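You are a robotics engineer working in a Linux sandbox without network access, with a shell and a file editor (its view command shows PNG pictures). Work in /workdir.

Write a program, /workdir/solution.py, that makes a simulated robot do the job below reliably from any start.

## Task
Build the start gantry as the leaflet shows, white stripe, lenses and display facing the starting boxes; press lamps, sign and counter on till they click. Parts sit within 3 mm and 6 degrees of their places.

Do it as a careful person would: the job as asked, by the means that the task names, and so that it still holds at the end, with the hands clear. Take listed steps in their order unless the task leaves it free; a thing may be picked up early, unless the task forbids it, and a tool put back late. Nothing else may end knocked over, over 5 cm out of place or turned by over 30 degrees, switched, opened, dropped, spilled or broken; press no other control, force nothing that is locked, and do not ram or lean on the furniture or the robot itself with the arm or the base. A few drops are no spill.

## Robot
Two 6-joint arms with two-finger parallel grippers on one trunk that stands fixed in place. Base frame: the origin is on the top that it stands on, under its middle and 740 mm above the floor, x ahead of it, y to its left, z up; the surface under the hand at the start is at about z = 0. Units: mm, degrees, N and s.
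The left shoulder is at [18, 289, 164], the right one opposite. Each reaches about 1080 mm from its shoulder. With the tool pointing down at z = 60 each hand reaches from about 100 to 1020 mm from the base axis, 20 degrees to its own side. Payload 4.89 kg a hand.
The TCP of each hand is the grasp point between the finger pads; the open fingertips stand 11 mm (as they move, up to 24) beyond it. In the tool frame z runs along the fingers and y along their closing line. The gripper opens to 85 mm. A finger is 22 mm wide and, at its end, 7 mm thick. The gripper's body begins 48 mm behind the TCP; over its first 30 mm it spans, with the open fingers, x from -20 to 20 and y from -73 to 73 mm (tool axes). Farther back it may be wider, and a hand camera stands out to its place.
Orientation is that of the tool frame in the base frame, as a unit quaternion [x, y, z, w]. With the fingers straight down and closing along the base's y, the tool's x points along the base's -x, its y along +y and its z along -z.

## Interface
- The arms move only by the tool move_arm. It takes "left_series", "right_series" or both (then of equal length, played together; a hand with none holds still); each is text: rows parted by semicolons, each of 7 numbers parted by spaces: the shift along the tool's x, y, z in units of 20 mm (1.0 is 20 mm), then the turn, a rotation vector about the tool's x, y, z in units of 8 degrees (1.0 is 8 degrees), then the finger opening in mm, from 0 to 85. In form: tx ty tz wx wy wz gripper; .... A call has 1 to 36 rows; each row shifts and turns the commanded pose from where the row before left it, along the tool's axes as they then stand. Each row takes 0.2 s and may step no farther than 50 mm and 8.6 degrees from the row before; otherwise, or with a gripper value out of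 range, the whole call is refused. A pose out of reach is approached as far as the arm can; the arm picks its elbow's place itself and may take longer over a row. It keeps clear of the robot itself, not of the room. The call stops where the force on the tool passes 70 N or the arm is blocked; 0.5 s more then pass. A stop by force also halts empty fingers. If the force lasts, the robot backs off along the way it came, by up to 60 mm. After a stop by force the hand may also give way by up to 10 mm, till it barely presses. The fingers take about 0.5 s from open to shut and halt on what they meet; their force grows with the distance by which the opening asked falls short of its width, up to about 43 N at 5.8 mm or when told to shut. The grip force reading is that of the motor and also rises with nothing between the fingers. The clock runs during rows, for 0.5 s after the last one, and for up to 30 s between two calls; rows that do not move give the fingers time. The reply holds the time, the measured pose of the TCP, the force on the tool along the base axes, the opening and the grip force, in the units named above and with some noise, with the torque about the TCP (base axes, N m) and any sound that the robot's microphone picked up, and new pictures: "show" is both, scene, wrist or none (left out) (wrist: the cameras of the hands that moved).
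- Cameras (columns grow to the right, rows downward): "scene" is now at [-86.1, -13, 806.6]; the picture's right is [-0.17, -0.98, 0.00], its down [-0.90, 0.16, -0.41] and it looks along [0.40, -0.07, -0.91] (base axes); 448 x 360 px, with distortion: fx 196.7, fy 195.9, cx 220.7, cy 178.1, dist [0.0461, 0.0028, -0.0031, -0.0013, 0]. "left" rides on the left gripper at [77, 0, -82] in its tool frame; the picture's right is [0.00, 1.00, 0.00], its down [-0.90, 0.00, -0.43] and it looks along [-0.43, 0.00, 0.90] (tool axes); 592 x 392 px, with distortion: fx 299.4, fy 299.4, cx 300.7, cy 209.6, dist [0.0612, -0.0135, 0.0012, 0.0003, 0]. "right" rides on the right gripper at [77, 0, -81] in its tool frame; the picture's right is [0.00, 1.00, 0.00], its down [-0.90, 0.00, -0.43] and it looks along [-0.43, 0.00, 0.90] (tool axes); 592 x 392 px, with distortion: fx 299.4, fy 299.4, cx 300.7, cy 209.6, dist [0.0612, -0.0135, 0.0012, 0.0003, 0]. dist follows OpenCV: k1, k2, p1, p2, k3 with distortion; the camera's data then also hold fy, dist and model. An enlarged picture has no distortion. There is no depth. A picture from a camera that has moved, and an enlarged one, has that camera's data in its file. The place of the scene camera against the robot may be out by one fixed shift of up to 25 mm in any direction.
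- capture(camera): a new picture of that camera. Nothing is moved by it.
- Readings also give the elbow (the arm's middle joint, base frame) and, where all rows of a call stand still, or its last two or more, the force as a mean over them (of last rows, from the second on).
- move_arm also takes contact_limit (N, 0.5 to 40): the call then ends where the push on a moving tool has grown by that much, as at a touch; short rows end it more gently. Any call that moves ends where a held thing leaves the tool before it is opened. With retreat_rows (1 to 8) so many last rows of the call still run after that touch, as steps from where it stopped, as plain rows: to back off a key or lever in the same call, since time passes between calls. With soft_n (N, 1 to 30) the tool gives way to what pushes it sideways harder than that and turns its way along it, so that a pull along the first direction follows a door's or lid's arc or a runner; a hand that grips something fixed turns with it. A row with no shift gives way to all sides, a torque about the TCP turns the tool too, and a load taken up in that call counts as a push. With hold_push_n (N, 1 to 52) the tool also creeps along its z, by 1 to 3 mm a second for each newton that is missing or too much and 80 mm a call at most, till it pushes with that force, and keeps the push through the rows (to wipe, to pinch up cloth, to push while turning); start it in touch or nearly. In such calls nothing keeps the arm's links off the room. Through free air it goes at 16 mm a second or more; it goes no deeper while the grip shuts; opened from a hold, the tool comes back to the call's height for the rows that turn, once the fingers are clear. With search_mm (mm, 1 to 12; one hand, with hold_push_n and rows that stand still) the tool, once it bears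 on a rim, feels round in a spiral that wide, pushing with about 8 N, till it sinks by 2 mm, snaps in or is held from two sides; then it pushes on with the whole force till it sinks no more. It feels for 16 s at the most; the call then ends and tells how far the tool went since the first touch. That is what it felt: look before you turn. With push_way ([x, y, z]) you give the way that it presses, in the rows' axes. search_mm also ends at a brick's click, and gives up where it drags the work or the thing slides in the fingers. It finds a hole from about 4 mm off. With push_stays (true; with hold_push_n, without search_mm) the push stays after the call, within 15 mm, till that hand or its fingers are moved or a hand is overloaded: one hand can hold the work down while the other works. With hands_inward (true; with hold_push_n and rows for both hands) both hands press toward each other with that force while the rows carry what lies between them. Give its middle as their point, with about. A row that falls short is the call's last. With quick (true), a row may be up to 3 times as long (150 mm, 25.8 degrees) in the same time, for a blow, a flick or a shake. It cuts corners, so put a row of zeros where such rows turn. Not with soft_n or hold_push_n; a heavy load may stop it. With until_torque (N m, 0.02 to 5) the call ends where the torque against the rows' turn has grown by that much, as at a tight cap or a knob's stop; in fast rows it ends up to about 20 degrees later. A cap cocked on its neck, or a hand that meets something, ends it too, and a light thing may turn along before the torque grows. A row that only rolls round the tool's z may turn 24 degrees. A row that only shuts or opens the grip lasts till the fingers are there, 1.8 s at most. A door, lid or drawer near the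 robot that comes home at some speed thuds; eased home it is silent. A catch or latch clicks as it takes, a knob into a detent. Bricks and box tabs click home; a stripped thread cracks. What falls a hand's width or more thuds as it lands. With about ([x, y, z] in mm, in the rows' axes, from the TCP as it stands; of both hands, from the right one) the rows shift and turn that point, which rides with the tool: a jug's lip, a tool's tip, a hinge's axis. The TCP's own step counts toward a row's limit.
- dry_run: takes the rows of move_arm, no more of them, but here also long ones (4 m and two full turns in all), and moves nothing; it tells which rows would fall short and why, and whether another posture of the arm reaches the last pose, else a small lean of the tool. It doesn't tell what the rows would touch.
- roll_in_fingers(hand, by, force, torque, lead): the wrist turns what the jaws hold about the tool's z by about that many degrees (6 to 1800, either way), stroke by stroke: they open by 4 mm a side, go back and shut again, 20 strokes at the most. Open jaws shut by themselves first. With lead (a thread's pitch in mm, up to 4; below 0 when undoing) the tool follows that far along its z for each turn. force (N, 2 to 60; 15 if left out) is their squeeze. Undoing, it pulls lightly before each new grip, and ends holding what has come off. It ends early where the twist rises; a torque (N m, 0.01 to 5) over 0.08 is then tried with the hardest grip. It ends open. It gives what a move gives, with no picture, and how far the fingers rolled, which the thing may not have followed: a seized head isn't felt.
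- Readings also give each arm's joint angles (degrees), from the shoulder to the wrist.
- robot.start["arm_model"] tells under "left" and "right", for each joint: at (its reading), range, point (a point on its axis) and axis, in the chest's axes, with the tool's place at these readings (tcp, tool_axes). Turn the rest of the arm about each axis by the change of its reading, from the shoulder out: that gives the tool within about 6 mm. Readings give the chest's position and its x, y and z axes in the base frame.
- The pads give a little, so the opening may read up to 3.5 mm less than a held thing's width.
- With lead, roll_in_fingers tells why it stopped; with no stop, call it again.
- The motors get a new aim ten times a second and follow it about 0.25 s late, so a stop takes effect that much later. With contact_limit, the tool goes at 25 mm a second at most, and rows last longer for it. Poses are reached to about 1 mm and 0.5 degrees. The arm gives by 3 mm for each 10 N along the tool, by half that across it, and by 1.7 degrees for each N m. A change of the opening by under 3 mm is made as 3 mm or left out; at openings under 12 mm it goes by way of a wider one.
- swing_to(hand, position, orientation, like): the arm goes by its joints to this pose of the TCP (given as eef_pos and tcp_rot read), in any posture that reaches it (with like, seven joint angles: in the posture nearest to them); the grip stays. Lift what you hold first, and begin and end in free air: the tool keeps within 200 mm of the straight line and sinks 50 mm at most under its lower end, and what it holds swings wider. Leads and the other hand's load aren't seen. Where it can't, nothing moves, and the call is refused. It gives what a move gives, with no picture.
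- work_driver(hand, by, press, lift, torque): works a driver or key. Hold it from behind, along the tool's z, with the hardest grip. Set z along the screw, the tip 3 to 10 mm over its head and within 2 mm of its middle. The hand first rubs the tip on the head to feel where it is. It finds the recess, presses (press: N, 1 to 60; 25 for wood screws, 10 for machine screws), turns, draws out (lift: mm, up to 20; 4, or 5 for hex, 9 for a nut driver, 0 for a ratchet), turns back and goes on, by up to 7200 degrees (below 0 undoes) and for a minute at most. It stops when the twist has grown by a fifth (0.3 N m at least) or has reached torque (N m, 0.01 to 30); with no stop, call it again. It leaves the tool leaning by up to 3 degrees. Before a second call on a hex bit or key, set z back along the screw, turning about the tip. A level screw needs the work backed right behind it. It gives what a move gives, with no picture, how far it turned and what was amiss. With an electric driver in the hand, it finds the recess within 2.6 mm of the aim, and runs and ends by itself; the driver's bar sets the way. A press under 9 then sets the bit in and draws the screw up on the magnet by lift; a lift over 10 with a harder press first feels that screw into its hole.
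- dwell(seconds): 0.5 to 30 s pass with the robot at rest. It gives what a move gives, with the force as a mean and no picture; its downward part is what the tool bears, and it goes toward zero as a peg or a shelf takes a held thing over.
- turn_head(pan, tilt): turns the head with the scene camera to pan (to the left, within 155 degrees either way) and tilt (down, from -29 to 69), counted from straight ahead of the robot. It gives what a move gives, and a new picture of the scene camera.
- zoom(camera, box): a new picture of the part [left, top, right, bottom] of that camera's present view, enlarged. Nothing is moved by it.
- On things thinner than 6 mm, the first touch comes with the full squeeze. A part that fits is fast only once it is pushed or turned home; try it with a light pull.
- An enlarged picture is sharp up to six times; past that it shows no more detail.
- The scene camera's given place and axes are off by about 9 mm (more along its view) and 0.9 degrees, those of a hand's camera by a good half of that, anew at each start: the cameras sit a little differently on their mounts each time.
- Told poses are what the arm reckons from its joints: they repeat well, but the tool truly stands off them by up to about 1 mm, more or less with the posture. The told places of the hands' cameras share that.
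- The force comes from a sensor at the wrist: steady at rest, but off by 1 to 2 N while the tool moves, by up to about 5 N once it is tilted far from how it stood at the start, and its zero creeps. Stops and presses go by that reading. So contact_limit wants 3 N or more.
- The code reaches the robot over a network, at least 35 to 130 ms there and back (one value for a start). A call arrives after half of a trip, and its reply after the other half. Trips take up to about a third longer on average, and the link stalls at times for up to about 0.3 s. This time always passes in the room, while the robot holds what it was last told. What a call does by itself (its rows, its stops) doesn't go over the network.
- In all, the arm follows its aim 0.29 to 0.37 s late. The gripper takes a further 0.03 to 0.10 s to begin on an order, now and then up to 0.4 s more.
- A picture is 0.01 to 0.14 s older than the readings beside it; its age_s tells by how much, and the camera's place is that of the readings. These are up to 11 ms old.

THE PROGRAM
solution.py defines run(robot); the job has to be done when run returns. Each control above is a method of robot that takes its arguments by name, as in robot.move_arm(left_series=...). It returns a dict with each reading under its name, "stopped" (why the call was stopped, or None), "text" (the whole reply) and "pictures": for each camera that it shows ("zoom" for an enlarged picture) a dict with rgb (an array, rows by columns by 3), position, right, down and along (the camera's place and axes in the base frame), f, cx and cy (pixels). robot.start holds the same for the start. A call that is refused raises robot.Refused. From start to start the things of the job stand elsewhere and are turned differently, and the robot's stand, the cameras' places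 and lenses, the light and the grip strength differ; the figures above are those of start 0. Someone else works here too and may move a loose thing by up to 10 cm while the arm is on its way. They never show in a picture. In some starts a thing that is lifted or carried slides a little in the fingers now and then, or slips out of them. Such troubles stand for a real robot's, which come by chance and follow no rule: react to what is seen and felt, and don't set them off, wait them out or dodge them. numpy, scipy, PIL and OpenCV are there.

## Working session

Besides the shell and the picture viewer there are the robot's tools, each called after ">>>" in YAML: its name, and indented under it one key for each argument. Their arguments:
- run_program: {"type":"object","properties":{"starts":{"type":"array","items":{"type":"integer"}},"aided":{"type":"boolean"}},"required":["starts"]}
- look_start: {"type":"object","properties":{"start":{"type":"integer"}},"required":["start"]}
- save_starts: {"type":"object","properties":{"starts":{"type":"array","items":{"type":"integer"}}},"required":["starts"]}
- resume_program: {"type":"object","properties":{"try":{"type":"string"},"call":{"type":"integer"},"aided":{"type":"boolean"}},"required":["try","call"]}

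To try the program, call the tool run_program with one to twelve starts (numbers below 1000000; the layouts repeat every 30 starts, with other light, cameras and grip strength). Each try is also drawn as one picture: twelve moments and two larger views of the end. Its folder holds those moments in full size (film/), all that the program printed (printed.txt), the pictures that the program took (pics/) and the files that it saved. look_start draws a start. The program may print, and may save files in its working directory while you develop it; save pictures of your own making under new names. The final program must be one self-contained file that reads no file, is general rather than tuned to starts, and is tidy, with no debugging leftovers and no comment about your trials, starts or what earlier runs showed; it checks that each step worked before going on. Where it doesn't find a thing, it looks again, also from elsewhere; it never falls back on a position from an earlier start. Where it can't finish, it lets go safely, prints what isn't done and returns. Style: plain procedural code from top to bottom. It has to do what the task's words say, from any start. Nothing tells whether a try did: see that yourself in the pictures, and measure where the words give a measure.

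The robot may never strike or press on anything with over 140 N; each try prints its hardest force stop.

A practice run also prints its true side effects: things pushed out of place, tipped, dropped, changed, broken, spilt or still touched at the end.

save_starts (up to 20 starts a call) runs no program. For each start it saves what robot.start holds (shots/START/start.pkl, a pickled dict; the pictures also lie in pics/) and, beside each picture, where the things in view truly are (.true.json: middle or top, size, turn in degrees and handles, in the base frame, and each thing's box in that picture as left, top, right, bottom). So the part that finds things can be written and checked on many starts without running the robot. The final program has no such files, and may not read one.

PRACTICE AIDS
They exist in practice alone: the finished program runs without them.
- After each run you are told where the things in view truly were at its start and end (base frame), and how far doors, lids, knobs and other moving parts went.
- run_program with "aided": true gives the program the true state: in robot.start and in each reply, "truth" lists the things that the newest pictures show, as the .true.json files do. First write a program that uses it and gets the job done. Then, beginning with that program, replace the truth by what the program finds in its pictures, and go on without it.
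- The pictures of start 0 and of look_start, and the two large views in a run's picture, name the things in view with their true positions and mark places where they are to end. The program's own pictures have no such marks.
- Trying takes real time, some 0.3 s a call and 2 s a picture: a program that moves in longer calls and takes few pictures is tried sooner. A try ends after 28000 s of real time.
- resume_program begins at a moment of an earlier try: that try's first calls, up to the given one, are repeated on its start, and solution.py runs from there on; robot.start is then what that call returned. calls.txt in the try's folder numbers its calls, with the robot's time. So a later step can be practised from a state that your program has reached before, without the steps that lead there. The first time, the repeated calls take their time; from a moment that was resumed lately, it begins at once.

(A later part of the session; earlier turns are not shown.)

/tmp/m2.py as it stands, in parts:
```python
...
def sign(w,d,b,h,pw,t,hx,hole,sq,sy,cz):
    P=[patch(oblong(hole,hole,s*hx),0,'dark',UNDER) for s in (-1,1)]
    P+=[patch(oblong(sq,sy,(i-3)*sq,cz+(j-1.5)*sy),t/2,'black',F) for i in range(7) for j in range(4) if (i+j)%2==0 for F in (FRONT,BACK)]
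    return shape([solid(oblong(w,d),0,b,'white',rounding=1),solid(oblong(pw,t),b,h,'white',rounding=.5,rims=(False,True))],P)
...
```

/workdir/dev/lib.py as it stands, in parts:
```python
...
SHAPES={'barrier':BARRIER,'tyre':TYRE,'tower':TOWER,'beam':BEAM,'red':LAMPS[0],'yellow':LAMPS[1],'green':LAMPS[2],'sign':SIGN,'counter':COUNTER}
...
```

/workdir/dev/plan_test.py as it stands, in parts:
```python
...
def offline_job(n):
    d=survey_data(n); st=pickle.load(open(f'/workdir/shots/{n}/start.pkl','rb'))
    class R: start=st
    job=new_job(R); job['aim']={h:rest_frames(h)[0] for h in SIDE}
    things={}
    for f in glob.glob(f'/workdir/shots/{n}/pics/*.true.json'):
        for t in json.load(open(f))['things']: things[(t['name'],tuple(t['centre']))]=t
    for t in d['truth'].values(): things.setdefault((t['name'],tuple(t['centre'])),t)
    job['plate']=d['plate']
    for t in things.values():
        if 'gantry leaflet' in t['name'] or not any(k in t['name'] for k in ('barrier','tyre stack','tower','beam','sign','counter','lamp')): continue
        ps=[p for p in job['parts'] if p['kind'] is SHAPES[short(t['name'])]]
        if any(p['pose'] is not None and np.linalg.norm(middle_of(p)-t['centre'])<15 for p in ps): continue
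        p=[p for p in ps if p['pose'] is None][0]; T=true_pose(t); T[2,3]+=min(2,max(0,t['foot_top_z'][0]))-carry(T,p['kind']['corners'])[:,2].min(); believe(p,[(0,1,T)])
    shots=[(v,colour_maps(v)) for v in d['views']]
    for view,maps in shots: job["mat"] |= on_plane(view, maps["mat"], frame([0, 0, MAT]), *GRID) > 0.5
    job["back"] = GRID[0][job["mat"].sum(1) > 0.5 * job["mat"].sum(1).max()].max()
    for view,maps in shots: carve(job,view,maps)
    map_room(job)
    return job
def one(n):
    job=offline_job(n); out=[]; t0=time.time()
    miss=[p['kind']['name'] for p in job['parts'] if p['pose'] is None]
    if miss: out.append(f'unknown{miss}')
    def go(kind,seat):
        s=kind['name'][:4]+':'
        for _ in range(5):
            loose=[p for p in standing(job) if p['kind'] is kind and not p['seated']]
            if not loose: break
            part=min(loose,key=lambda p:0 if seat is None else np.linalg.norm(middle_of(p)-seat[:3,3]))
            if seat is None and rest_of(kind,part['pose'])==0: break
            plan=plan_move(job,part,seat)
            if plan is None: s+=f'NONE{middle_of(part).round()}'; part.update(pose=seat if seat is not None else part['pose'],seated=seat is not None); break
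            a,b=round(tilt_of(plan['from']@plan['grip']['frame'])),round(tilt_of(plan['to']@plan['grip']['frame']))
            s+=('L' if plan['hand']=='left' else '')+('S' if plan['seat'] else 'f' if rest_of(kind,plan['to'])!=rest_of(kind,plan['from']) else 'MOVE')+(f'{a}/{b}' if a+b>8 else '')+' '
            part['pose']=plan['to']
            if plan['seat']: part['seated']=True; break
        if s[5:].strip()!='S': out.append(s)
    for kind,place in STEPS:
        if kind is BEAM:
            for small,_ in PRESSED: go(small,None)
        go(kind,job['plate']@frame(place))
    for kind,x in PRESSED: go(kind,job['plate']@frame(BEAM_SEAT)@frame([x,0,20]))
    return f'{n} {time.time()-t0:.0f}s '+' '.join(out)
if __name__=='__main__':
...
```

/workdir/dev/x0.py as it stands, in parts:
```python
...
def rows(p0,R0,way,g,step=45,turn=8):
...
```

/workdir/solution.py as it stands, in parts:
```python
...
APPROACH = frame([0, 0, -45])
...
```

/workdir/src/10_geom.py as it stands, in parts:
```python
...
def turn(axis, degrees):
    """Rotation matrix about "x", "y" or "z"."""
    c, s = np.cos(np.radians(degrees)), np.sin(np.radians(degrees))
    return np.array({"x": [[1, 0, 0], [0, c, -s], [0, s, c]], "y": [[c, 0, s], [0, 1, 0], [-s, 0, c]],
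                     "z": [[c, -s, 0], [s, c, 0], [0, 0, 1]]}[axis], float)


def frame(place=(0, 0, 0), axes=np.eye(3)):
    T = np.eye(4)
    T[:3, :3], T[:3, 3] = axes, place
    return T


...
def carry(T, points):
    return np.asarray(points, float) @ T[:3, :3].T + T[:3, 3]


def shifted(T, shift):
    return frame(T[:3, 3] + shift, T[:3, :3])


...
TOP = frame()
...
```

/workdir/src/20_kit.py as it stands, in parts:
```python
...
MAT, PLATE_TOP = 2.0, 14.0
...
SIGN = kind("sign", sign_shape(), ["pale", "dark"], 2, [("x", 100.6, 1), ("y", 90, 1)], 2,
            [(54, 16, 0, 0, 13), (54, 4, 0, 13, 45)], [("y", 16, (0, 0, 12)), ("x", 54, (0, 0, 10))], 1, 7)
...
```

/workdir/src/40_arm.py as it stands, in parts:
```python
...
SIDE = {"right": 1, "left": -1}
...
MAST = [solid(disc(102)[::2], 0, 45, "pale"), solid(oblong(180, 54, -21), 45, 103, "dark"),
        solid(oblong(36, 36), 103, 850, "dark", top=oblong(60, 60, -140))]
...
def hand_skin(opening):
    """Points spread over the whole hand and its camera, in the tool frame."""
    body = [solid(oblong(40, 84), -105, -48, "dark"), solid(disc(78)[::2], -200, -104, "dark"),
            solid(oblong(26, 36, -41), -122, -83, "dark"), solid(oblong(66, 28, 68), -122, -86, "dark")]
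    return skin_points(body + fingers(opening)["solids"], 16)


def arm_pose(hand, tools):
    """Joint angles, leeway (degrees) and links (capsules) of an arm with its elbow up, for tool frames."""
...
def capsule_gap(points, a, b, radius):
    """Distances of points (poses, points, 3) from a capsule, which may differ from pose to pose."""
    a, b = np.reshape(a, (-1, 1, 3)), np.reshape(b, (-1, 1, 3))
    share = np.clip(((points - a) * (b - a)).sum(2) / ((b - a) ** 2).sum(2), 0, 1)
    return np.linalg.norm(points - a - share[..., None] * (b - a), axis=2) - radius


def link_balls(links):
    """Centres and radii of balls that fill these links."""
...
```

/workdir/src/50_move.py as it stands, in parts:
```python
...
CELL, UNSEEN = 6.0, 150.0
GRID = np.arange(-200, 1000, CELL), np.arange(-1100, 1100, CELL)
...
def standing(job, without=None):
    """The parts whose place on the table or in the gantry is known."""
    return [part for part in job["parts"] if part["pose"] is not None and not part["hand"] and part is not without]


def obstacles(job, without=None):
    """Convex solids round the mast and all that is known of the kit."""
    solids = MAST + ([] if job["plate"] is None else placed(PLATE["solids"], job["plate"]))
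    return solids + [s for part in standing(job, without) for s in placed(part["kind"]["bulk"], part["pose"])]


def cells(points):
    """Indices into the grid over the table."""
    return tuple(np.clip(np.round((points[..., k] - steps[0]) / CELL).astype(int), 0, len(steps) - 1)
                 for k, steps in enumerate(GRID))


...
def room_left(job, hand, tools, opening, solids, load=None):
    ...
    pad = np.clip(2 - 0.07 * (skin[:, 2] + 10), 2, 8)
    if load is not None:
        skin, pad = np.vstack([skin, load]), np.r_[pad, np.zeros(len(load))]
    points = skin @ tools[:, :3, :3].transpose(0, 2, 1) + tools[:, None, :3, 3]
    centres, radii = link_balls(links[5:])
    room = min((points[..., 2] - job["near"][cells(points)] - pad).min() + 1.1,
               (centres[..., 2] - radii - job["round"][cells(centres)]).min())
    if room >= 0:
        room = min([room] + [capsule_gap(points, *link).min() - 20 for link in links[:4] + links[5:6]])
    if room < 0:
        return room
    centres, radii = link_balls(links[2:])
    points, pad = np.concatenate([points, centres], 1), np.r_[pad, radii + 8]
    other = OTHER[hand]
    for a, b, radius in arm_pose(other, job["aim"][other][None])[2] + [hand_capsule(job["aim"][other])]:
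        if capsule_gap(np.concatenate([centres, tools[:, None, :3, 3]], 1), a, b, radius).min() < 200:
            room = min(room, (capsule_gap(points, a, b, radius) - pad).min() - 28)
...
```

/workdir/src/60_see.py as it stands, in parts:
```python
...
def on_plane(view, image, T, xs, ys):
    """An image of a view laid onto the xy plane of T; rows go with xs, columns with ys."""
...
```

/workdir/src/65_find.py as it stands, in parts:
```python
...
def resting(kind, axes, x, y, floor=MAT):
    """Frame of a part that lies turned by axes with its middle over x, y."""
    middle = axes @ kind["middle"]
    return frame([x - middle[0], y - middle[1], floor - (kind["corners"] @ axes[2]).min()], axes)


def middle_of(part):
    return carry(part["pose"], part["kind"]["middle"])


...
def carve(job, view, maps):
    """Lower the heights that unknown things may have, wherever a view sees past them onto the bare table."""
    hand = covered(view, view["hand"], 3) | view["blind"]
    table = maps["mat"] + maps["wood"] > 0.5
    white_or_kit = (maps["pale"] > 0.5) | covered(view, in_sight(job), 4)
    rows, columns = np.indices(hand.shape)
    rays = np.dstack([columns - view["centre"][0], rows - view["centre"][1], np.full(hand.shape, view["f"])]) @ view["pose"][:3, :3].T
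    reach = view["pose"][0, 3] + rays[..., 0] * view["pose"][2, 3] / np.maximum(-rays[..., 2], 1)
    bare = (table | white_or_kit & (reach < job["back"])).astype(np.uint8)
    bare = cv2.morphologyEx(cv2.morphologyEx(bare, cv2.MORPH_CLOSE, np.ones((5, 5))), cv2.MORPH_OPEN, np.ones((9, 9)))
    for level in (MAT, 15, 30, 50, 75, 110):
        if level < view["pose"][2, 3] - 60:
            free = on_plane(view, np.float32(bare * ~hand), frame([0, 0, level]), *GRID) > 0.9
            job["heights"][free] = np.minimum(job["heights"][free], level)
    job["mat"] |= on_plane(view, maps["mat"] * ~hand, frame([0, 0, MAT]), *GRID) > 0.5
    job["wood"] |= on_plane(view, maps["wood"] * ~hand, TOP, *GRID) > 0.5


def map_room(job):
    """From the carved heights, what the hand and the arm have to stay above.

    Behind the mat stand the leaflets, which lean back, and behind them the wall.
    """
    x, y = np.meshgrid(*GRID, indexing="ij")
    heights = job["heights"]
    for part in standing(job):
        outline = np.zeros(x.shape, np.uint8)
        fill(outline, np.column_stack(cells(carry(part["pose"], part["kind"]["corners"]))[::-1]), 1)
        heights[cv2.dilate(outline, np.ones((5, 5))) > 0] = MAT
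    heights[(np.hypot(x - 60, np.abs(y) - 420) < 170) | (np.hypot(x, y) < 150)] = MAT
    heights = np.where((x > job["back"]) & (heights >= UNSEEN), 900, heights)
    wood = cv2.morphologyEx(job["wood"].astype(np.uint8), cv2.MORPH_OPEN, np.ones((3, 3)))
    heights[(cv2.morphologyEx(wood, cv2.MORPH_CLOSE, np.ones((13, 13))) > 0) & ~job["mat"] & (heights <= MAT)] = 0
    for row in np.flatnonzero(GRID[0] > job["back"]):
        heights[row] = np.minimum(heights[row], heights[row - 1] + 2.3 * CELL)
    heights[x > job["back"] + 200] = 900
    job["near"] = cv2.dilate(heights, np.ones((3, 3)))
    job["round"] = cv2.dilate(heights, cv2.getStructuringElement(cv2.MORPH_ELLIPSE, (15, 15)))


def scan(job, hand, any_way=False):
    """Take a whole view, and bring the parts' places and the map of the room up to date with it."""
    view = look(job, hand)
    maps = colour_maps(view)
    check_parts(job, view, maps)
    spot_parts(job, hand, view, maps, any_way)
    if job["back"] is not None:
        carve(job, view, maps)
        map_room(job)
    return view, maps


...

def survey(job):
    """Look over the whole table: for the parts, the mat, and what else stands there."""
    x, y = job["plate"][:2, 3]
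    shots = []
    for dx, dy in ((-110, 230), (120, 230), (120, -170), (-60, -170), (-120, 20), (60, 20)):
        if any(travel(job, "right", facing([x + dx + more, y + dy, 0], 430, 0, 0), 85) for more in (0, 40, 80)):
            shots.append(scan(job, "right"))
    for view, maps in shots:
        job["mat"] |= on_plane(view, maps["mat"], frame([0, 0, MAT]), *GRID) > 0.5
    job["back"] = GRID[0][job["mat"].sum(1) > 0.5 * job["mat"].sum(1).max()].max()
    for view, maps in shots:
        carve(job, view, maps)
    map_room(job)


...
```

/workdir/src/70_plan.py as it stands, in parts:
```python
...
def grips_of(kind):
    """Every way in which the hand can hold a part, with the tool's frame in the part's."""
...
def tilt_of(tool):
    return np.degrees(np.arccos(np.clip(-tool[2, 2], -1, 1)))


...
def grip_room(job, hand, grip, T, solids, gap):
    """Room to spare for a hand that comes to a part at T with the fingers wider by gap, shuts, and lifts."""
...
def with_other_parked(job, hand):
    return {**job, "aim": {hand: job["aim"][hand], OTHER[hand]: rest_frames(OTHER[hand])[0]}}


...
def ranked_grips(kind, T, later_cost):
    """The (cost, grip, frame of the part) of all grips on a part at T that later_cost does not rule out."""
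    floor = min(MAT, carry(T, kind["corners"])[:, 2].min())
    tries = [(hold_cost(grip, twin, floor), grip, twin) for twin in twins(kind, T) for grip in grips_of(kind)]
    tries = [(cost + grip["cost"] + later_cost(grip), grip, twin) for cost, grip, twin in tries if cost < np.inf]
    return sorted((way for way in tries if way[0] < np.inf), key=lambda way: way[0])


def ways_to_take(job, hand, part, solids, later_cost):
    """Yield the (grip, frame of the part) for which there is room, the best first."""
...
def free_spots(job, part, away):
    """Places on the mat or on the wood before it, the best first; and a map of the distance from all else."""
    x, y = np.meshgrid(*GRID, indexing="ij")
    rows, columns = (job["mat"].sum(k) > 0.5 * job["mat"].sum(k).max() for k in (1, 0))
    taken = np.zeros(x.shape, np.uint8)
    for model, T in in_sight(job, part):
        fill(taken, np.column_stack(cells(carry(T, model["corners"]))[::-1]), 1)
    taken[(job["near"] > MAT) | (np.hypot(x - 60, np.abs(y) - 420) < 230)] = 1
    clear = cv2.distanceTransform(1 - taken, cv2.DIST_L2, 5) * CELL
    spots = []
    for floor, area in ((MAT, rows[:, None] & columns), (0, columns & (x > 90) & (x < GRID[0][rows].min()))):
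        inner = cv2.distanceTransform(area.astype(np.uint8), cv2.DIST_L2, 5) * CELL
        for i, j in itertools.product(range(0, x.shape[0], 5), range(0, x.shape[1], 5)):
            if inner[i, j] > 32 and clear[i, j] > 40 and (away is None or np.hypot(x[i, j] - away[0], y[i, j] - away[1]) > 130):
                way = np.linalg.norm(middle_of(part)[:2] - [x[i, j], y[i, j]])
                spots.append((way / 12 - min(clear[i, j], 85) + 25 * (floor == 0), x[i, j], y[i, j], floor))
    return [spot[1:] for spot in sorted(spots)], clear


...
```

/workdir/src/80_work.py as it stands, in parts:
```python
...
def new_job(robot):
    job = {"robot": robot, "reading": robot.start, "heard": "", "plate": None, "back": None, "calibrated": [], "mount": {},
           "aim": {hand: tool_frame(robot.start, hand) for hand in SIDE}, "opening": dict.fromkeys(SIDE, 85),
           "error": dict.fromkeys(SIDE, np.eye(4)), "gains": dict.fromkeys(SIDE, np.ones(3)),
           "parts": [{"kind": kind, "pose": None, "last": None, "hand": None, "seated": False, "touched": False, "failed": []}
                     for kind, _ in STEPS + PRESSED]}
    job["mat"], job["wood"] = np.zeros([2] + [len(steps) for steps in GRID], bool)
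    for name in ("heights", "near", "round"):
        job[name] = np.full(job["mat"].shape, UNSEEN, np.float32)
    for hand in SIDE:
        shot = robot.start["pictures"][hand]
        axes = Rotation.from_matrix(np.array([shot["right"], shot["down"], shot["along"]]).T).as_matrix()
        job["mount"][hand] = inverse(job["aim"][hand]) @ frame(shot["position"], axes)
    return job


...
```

```bash
cd /workdir; cat > /tmp/t.py <<'E'
import sys; sys.argv=sys.argv[:1]
exec(open('/workdir/dev/plan_test.py').read().split("def one")[0])
for n in (4,5):
    job=offline_job(n); part=[p for p in job['parts'] if p['kind'] is SIGN][0]
    print(n,middle_of(part),part['pose'][:3,0], [(p['kind']['name'],middle_of(p).round()) for p in standing(job,part) if np.linalg.norm(middle_of(p)-middle_of(part))<150], job['plate'][:2,3], job['near'][cells(middle_of(part))])
    for hand in SIDE:
        j=with_other_parked(job,hand)
        tr=ranked_grips(SIGN,part['pose'],lambda g:0)
        seen={}
        for c,g,tw in tr:
            tool=tw@g['frame']; J,l,_=arm_pose(hand,tool[None])
            key=(round(tilt_of(tool)*np.sign(tool[:3,2]@part['pose'][:3,2])),round(np.sign(tool[:3,1]@part['pose'][:3,0])))
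            seen.setdefault(key,(round(l[0]),round(grip_room(j,hand,g,tw,[],16)),round(grip_room(j,hand,g,tw,obstacles(job,part)[3:],16))))
        print(hand,sorted(seen.items()))
E
python3 /tmp/t.py
```

```text
4 [ 147.   -503.      6.12] [0.33 0.95 0.  ] [] [ 365.06 -275.22] 0.0
right [((-56, -1), (10, -20, -20)), ((-56, 1), (10, -7, -7)), ((-41, -1), (2, -10, -10)), ((-41, 1), (2, -10, -10)), ((-26, -1), (-5, -5, -5)), ((-26, 1), (-5, -5, -5)), ((-11, -1), (-8, -8, -8)), ((-11, 1), (-8, -8, -8)), ((4, -1), (-35, -35, -35)), ((4, 1), (-35, -35, -35)), ((11, -1), (-8, -8, -8)), ((11, 1), (-8, -8, -8)), ((19, -1), (-37, -37, -37)), ((19, 1), (-37, -37, -37)), ((34, -1), (-94, -94, -94)), ((34, 1), (-94, -94, -94)), ((49, -1), (-112, -112, -112)), ((49, 1), (-112, -112, -112)), ((64, -1), (-94, -94, -94)), ((64, 1), (-94, -94, -94))]
left [((-56, -1), (-14, -14, -14)), ((-56, 1), (-14, -14, -14)), ((-41, -1), (-14, -14, -14)), ((-41, 1), (-14, -14, -14)), ((-26, -1), (-14, -14, -14)), ((-26, 1), (-14, -14, -14)), ((-11, -1), (-14, -14, -14)), ((-11, 1), (-14, -14, -14)), ((4, -1), (1, -9, -9)), ((4, 1), (1, -9, -9)), ((11, -1), (-14, -14, -14)), ((11, 1), (-14, -14, -14)), ((19, -1), (18, -124, -124)), ((19, 1), (18, -124, -124)), ((34, -1), (26, -86, -86)), ((34, 1), (26, -86, -86)), ((49, -1), (27, -52, -52)), ((49, 1), (27, -52, -52)), ((64, -1), (13, -126, -126)), ((64, 1), (13, -126, -126))]
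5 [ 258.   -432.      6.12] [-0.82  0.57  0.  ] [] [ 314.64 -225.1 ] 2.0
right [((-56, -1), (14, -20, -20)), ((-56, 1), (14, -1, -1)), ((-41, -1), (6, 0, -3)), ((-41, 1), (6, 0, 0)), ((-26, -1), (0, 0, 0)), ((-26, 1), (0, 0, 0)), ((-11, -1), (-6, -6, -6)), ((-11, 1), (-6, -6, -6)), ((4, -1), (-8, -8, -8)), ((4, 1), (-8, -8, -8)), ((11, -1), (-6, -6, -6)), ((11, 1), (-6, -6, -6)), ((19, -1), (-7, -7, -7)), ((19, 1), (-7, -7, -7)), ((34, -1), (-6, -6, -6)), ((34, 1), (-6, -6, -6)), ((49, -1), (-6, -6, -6)), ((49, 1), (-6, -6, -6)), ((64, -1), (-3, -3, -3)), ((64, 1), (-4, -4, -4))]
left [((-56, -1), (21, -20, -20)), ((-56, 1), (21, -1, -1)), ((-41, -1), (35, -58, -58)), ((-41, 1), (35, -58, -58)), ((-26, -1), (47, 0, 0)), ((-26, 1), (47, 0, 0)), ((-11, -1), (34, -62, -62)), ((-11, 1), (34, -62, -62)), ((4, -1), (14, 0, 0)), ((4, 1), (14, 0, 0)), ((11, -1), (34, -62, -62)), ((11, 1), (34, -62, -62)), ((19, -1), (-14, -14, -14)), ((19, 1), (-14, -14, -14)), ((34, -1), (-14, -14, -14)), ((34, 1), (-14, -14, -14)), ((49, -1), (-14, -14, -14)), ((49, 1), (-14, -14, -14)), ((64, -1), (-14, -14, -14)), ((64, 1), (-14, -14, -14))]
```

```bash
cd /workdir; cat > dev/feas.py <<'E'
import sys; kinds=sys.argv[1:] or ['sign','counter','red','tyre','tower','barrier']; sys.argv=sys.argv[:1]
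exec(open('/workdir/dev/plan_test.py').read().split("def one")[0])
job=offline_job(4); job['near'][:]=0; job['round'][:]=0
def cell(a):
    name,r=a; k=SHAPES[name]; ok={h:0 for h in ('right','left','any')}; n=0
    for ang in (-65,-30,5,40,75):
        for yaw in range(ang%7,360 if k['usual']>1 else 180//min(2,k['turns']//2),40 if k['usual']>1 else 30):
            T=resting(k,turn('z',yaw)@k['rests'][k['usual']-1],60+r*np.cos(np.radians(ang)),-420+r*np.sin(np.radians(ang)),0)
            if np.hypot(*(carry(T,k['skin'])[:,:2]-[60,-420]).T).min()<85: continue
            part={'kind':k,'pose':T,'failed':[]}; n+=1
            for h in SIDE:
                if next(ways_to_take(with_other_parked(job,h),h,part,MAST,lambda g:0),None): ok[h]+=1; ok['any']+=1; break
    return f"{name} r{r}: {ok['right']}+{ok['left']}/{n}"
for n in kinds: grips_of(SHAPES[n])
with Pool(2) as p:
    for n in kinds: print(' '.join(p.map(cell,[(n,r) for r in (120,145,175,210,250)])),flush=True)
E
OMP_NUM_THREADS=1 timeout 560 python3 dev/feas.py
```

```text
sign r120: 19+0/39 sign r145: 35+0/45 sign r175: 38+2/45 sign r210: 45+0/45 sign r250: 45+0/45
counter r120: 45+0/45 counter r145: 45+0/45 counter r175: 45+0/45 counter r210: 45+0/45 counter r250: 45+0/45
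red r120: 45+0/45 red r145: 45+0/45 red r175: 45+0/45 red r210: 45+0/45 red r250: 45+0/45
tyre r120: 15+0/15 tyre r145: 15+0/15 tyre r175: 15+0/15 tyre r210: 15+0/15 tyre r250: 15+0/15
tower r120: 15+0/15 tower r145: 15+0/15 tower r175: 15+0/15 tower r210: 15+0/15 tower r250: 15+0/15
barrier r120: 14+0/15 barrier r145: 30+0/30 barrier r175: 30+0/30 barrier r210: 30+0/30 barrier r250: 30+0/30
```

```bash
cd /workdir; cat > /tmp/t.py <<'E'
import sys; sys.argv=sys.argv[:1]
exec(open('/workdir/dev/plan_test.py').read().split("def one")[0])
for n in (4,5):
    job=offline_job(n); part=[p for p in job['parts'] if p['kind'] is SIGN][0]
    hand='right'
    tr=ranked_grips(SIGN,part['pose'],lambda g:0); seen=set()
    for c,g,tw in tr:
        tool=tw@g['frame']; key=(round(tilt_of(tool)*np.sign(tool[:3,2]@part['pose'][:3,2])),round(np.sign(tool[:3,1]@part['pose'][:3,0])))
        if key in seen or key[0]>-20: continue
        seen.add(key)
        tools=np.array([tool,tool@APPROACH,shifted(tool,[0,0,40])]); J,l,links=arm_pose(hand,tools)
        skin=hand_skin(70); points = skin @ tools[:, :3, :3].transpose(0, 2, 1) + tools[:, None, :3, 3]
        cs,rs=link_balls(links[5:])
        print(n,key,round(c),J[0].round(),l.round(),'own',[int(capsule_gap(points,*k).min()) for k in links[:4]+links[5:6]],'arm low',int((cs[...,2]-rs).min()),int((cs[...,2]-rs-job['round'][cells(cs)]).min()),'near',(points[...,2]-job['near'][cells(points)]).min().round(1))
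job=offline_job(5)
im=np.clip(job['near'],0,40)*6; im[job['near']==2]=60; im=cv2.resize(im.astype(np.uint8)[::-1,::-1][60:190,120:330],None,fx=5,fy=5,interpolation=0); Image.fromarray(im).save('/tmp/a.png')
E
python3 /tmp/t.py
```

```text
4 (-26, 1) 44 [-71. -33. 162. 113. 110. -49.] [-5.  3.  0.] own [12, 2, 5, 20, 54] arm low 138 136 near 6.4
4 (-26, -1) 44 [-71. -33. 162. 113. 110. 131.] [-5.  3.  0.] own [12, 29, 5, 20, 76] arm low 138 136 near 6.4
4 (-41, 1) 74 [-60. -11. 155. 111. 115. -33.] [ 2. 10.  6.] own [11, 28, 29, 53, 44] arm low 114 112 near 6.2
4 (-41, -1) 74 [-60. -11. 155. 111. 115. 147.] [ 2. 10.  6.] own [11, 28, 38, 53, 75] arm low 114 112 near 6.2
4 (-56, 1) 116 [-53.   6. 147. 103. 118. -21.] [10. 17. 12.] own [15, 31, 57, 78, 48] arm low 77 75 near 4.4
4 (-56, -1) 116 [-53.   6. 147. 103. 118. 159.] [10. 10. 12.] own [15, 31, 57, 78, 71] arm low 77 75 near -14.2
5 (-26, 1) 44 [-15. -14. 158. 135. 114. -68.] [-0.  6.  4.] own [65, 80, 77, 98, 48] arm low 138 136 near 4.4
5 (-26, -1) 44 [-15. -14. 158. 135. 114. 112.] [-0.  6.  4.] own [65, 80, 77, 98, 75] arm low 138 136 near 4.4
5 (-41, 1) 74 [ -4.  -1. 151. 126. 124. -52.] [ 6. 13.  9.] own [70, 86, 98, 124, 25] arm low 114 112 near 4.2
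5 (-41, -1) 74 [ -4.  -1. 151. 126. 124. 128.] [ 6. 13.  9.] own [70, 86, 98, 124, 63] arm low 114 112 near 4.2
5 (-56, 1) 116 [  3.  11. 144. 113. 130. -36.] [14. 20. 16.] own [75, 91, 110, 146, 13] arm low 77 75 near 2.4
5 (-56, -1) 116 [  3.  11. 144. 113. 130. 144.] [14. 20. 16.] own [75, 91, 110, 146, 51] arm low 77 75 near -14.2
```

View /tmp/a.png

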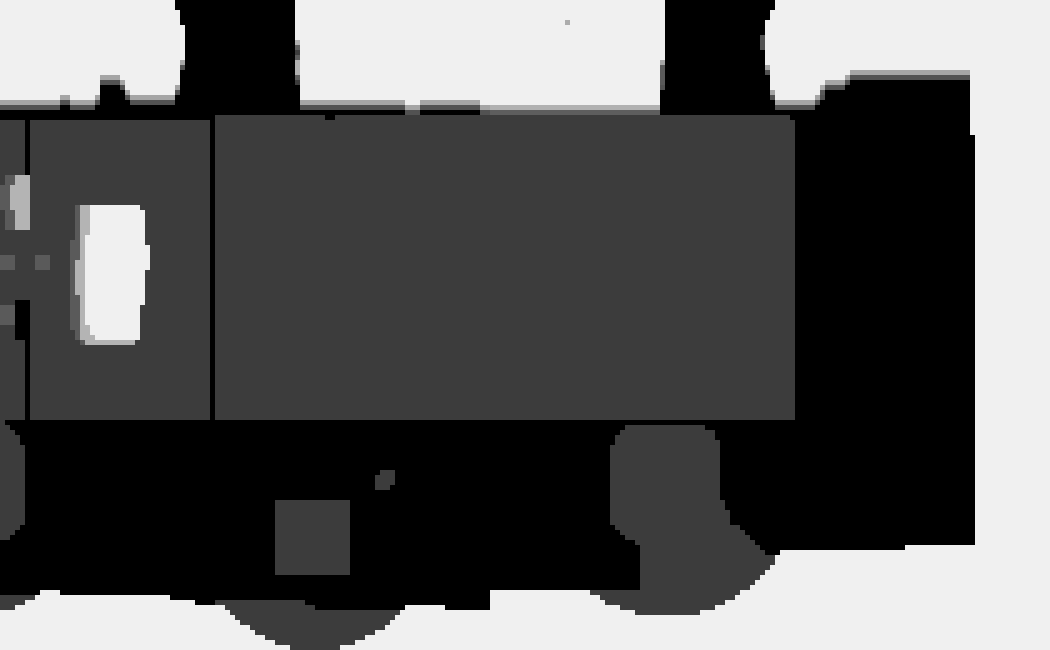

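```bash
cd /workdir; python3 - <<'E'
s=open('src/65_find.py').read()
s=s.replace('''    job["mat"] |= on_plane(view, maps["mat"] * ~hand, frame([0, 0, MAT]), *GRID) > 0.5
    job["wood"] |= on_plane(view, maps["wood"] * ~hand, TOP, *GRID) > 0.5
''','')
s=s.replace('''    wood = cv2.morphologyEx(job["wood"].astype(np.uint8), cv2.MORPH_OPEN, np.ones((3, 3)))
    heights[(cv2.morphologyEx(wood, cv2.MORPH_CLOSE, np.ones((13, 13))) > 0) & ~job["mat"] & (heights <= MAT)] = 0
''','''    heights[(heights <= MAT) & ((x < front) | (x > back) | (y < right))] = 0
''')
s=s.replace('''    heights = job["heights"]
    for part in standing(job):''','''    heights, (front, back, right, _) = job["heights"], job["mat"]
    for part in standing(job):''')
s=s.replace('''    heights = np.where((x > job["back"]) & (heights >= UNSEEN), 900, heights)''','''    heights = np.where((x > back) & (heights >= UNSEEN), 900, heights)''')
s=s.replace('np.flatnonzero(GRID[0] > job["back"])','np.flatnonzero(GRID[0] > back)').replace('heights[x > job["back"] + 200]','heights[x > back + 200]')
s=s.replace('(reach < job["back"])','(reach < job["mat"][1])').replace('if job["back"] is not None:','if job["mat"] is not None:')
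a=s.index('''    for view, maps in shots:
        job["mat"] |='''); b=s.index('''    for view, maps in shots:
        carve''')
s=s[:a]+'''    job["mat"] = mat_edges(shots)
'''+s[b:]
s=s.replace('''def survey(job):''','''def mat_edges(shots):
    """Front, back, right and left edge of the green mat, from whole views and their colours."""
    mat = np.any([on_plane(view, maps["mat"], frame([0, 0, MAT]), *GRID) > 0.5 for view, maps in shots], 0)
    xs, ys = (steps[counts > 0.4 * counts.max()] for steps, counts in zip(GRID, (mat.sum(1), mat.sum(0))))
    return xs.min(), xs.max(), ys.min(), ys.max()


def survey(job):''')
open('src/65_find.py','w').write(s)
s=open('src/80_work.py').read()
s=s.replace('''    job["mat"], job["wood"] = np.zeros([2] + [len(steps) for steps in GRID], bool)
''','').replace('"back": None','"mat": None').replace('np.full(job["mat"].shape, UNSEEN','np.full([len(steps) for steps in GRID], UNSEEN')
open('src/80_work.py','w').write(s)
s=open('src/70_plan.py').read()
s=s.replace('''    rows, columns = (job["mat"].sum(k) > 0.5 * job["mat"].sum(k).max() for k in (1, 0))
''','''    front, back, right, left = job["mat"]
''')
s=s.replace('''    for floor, area in ((MAT, rows[:, None] & columns), (0, columns & (x > 90) & (x < GRID[0][rows].min()))):
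        inner = cv2.distanceTransform(area.astype(np.uint8), cv2.DIST_L2, 5) * CELL
''','''    for floor, nearest, farthest in ((MAT, front, back), (0, 90, front)):
        inner = np.min([x - nearest, farthest - x, y - right, left - y], 0)
''')
open('src/70_plan.py','w').write(s)
s=open('src/50_move.py').read()
s=s.replace('''[capsule_gap(points, *link).min() - 20 for link in links[:4] + links[5:6]])''','''[capsule_gap(points, *link).min() - margin
                             for link, margin in zip(links[:4] + links[5:6], (6, 15, 20, 20, 15))])''')
open('src/50_move.py','w').write(s)
s=open('dev/plan_test.py').read()
a=s.index('    for view,maps in shots: job["mat"]'); b=s.index('    for view,maps in shots: carve')
s=s[:a]+'    job["mat"]=mat_edges(shots)\n'+s[b:]
s=s.replace("return f'{n} {time","return f'{n} {np.array(job[\"mat\"])-job[\"plate\"][[0,0,1,1],3].round()} {time")
open('dev/plan_test.py','w').write(s)
E
OMP_NUM_THREADS=1 timeout 550 python3 dev/plan_test.py 4 5 14 0 2>&1 | tail -20; OMP_NUM_THREADS=1 timeout 560 python3 dev/feas.py sign
```

```text
{'barrier': 1076, 'tyre': 336, 'tower': 742, 'beam': 1310, 'red': 3696, 'yellow': 3696, 'green': 3696, 'sign': 2000, 'counter': 3696}
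4 [-169.  173. -339.  339.] 5s barr:S15/15  red :f45/45  yell:f45/45  gree:MOVE f45/45  sign:f56/45  lap :MOVE f45/45  beam:S15/15 
5 [-173.  169. -335.  337.] 8s barr:S15/15  tyre:S15/15  red :f45/45  yell:MOVE30/30 f45/45  gree:MOVE f45/45  sign:NONE[ 258. -432.    6.] lap :MOVE f45/45  beam:S15/15  sign:NONE[ 258. -432.    6.]
14 [-173.  169. -333.  339.] 25s tyre:S15/15  red :f30/60  yell:MOVE f45/45  gree:LMOVE f45/45  sign:MOVE41/41 f56/45  lap :f45/45  beam:S15/15 
0 [-169.  173. -337.  335.] 3s red :f45/45  yell:f30/60  gree:MOVE f45/45  sign:MOVE f56/45  lap :f30/60  beam:S15/15 
sign r120: 27+0/39 sign r145: 36+0/45 sign r175: 38+2/45 sign r210: 45+0/45 sign r250: 45+0/45
```

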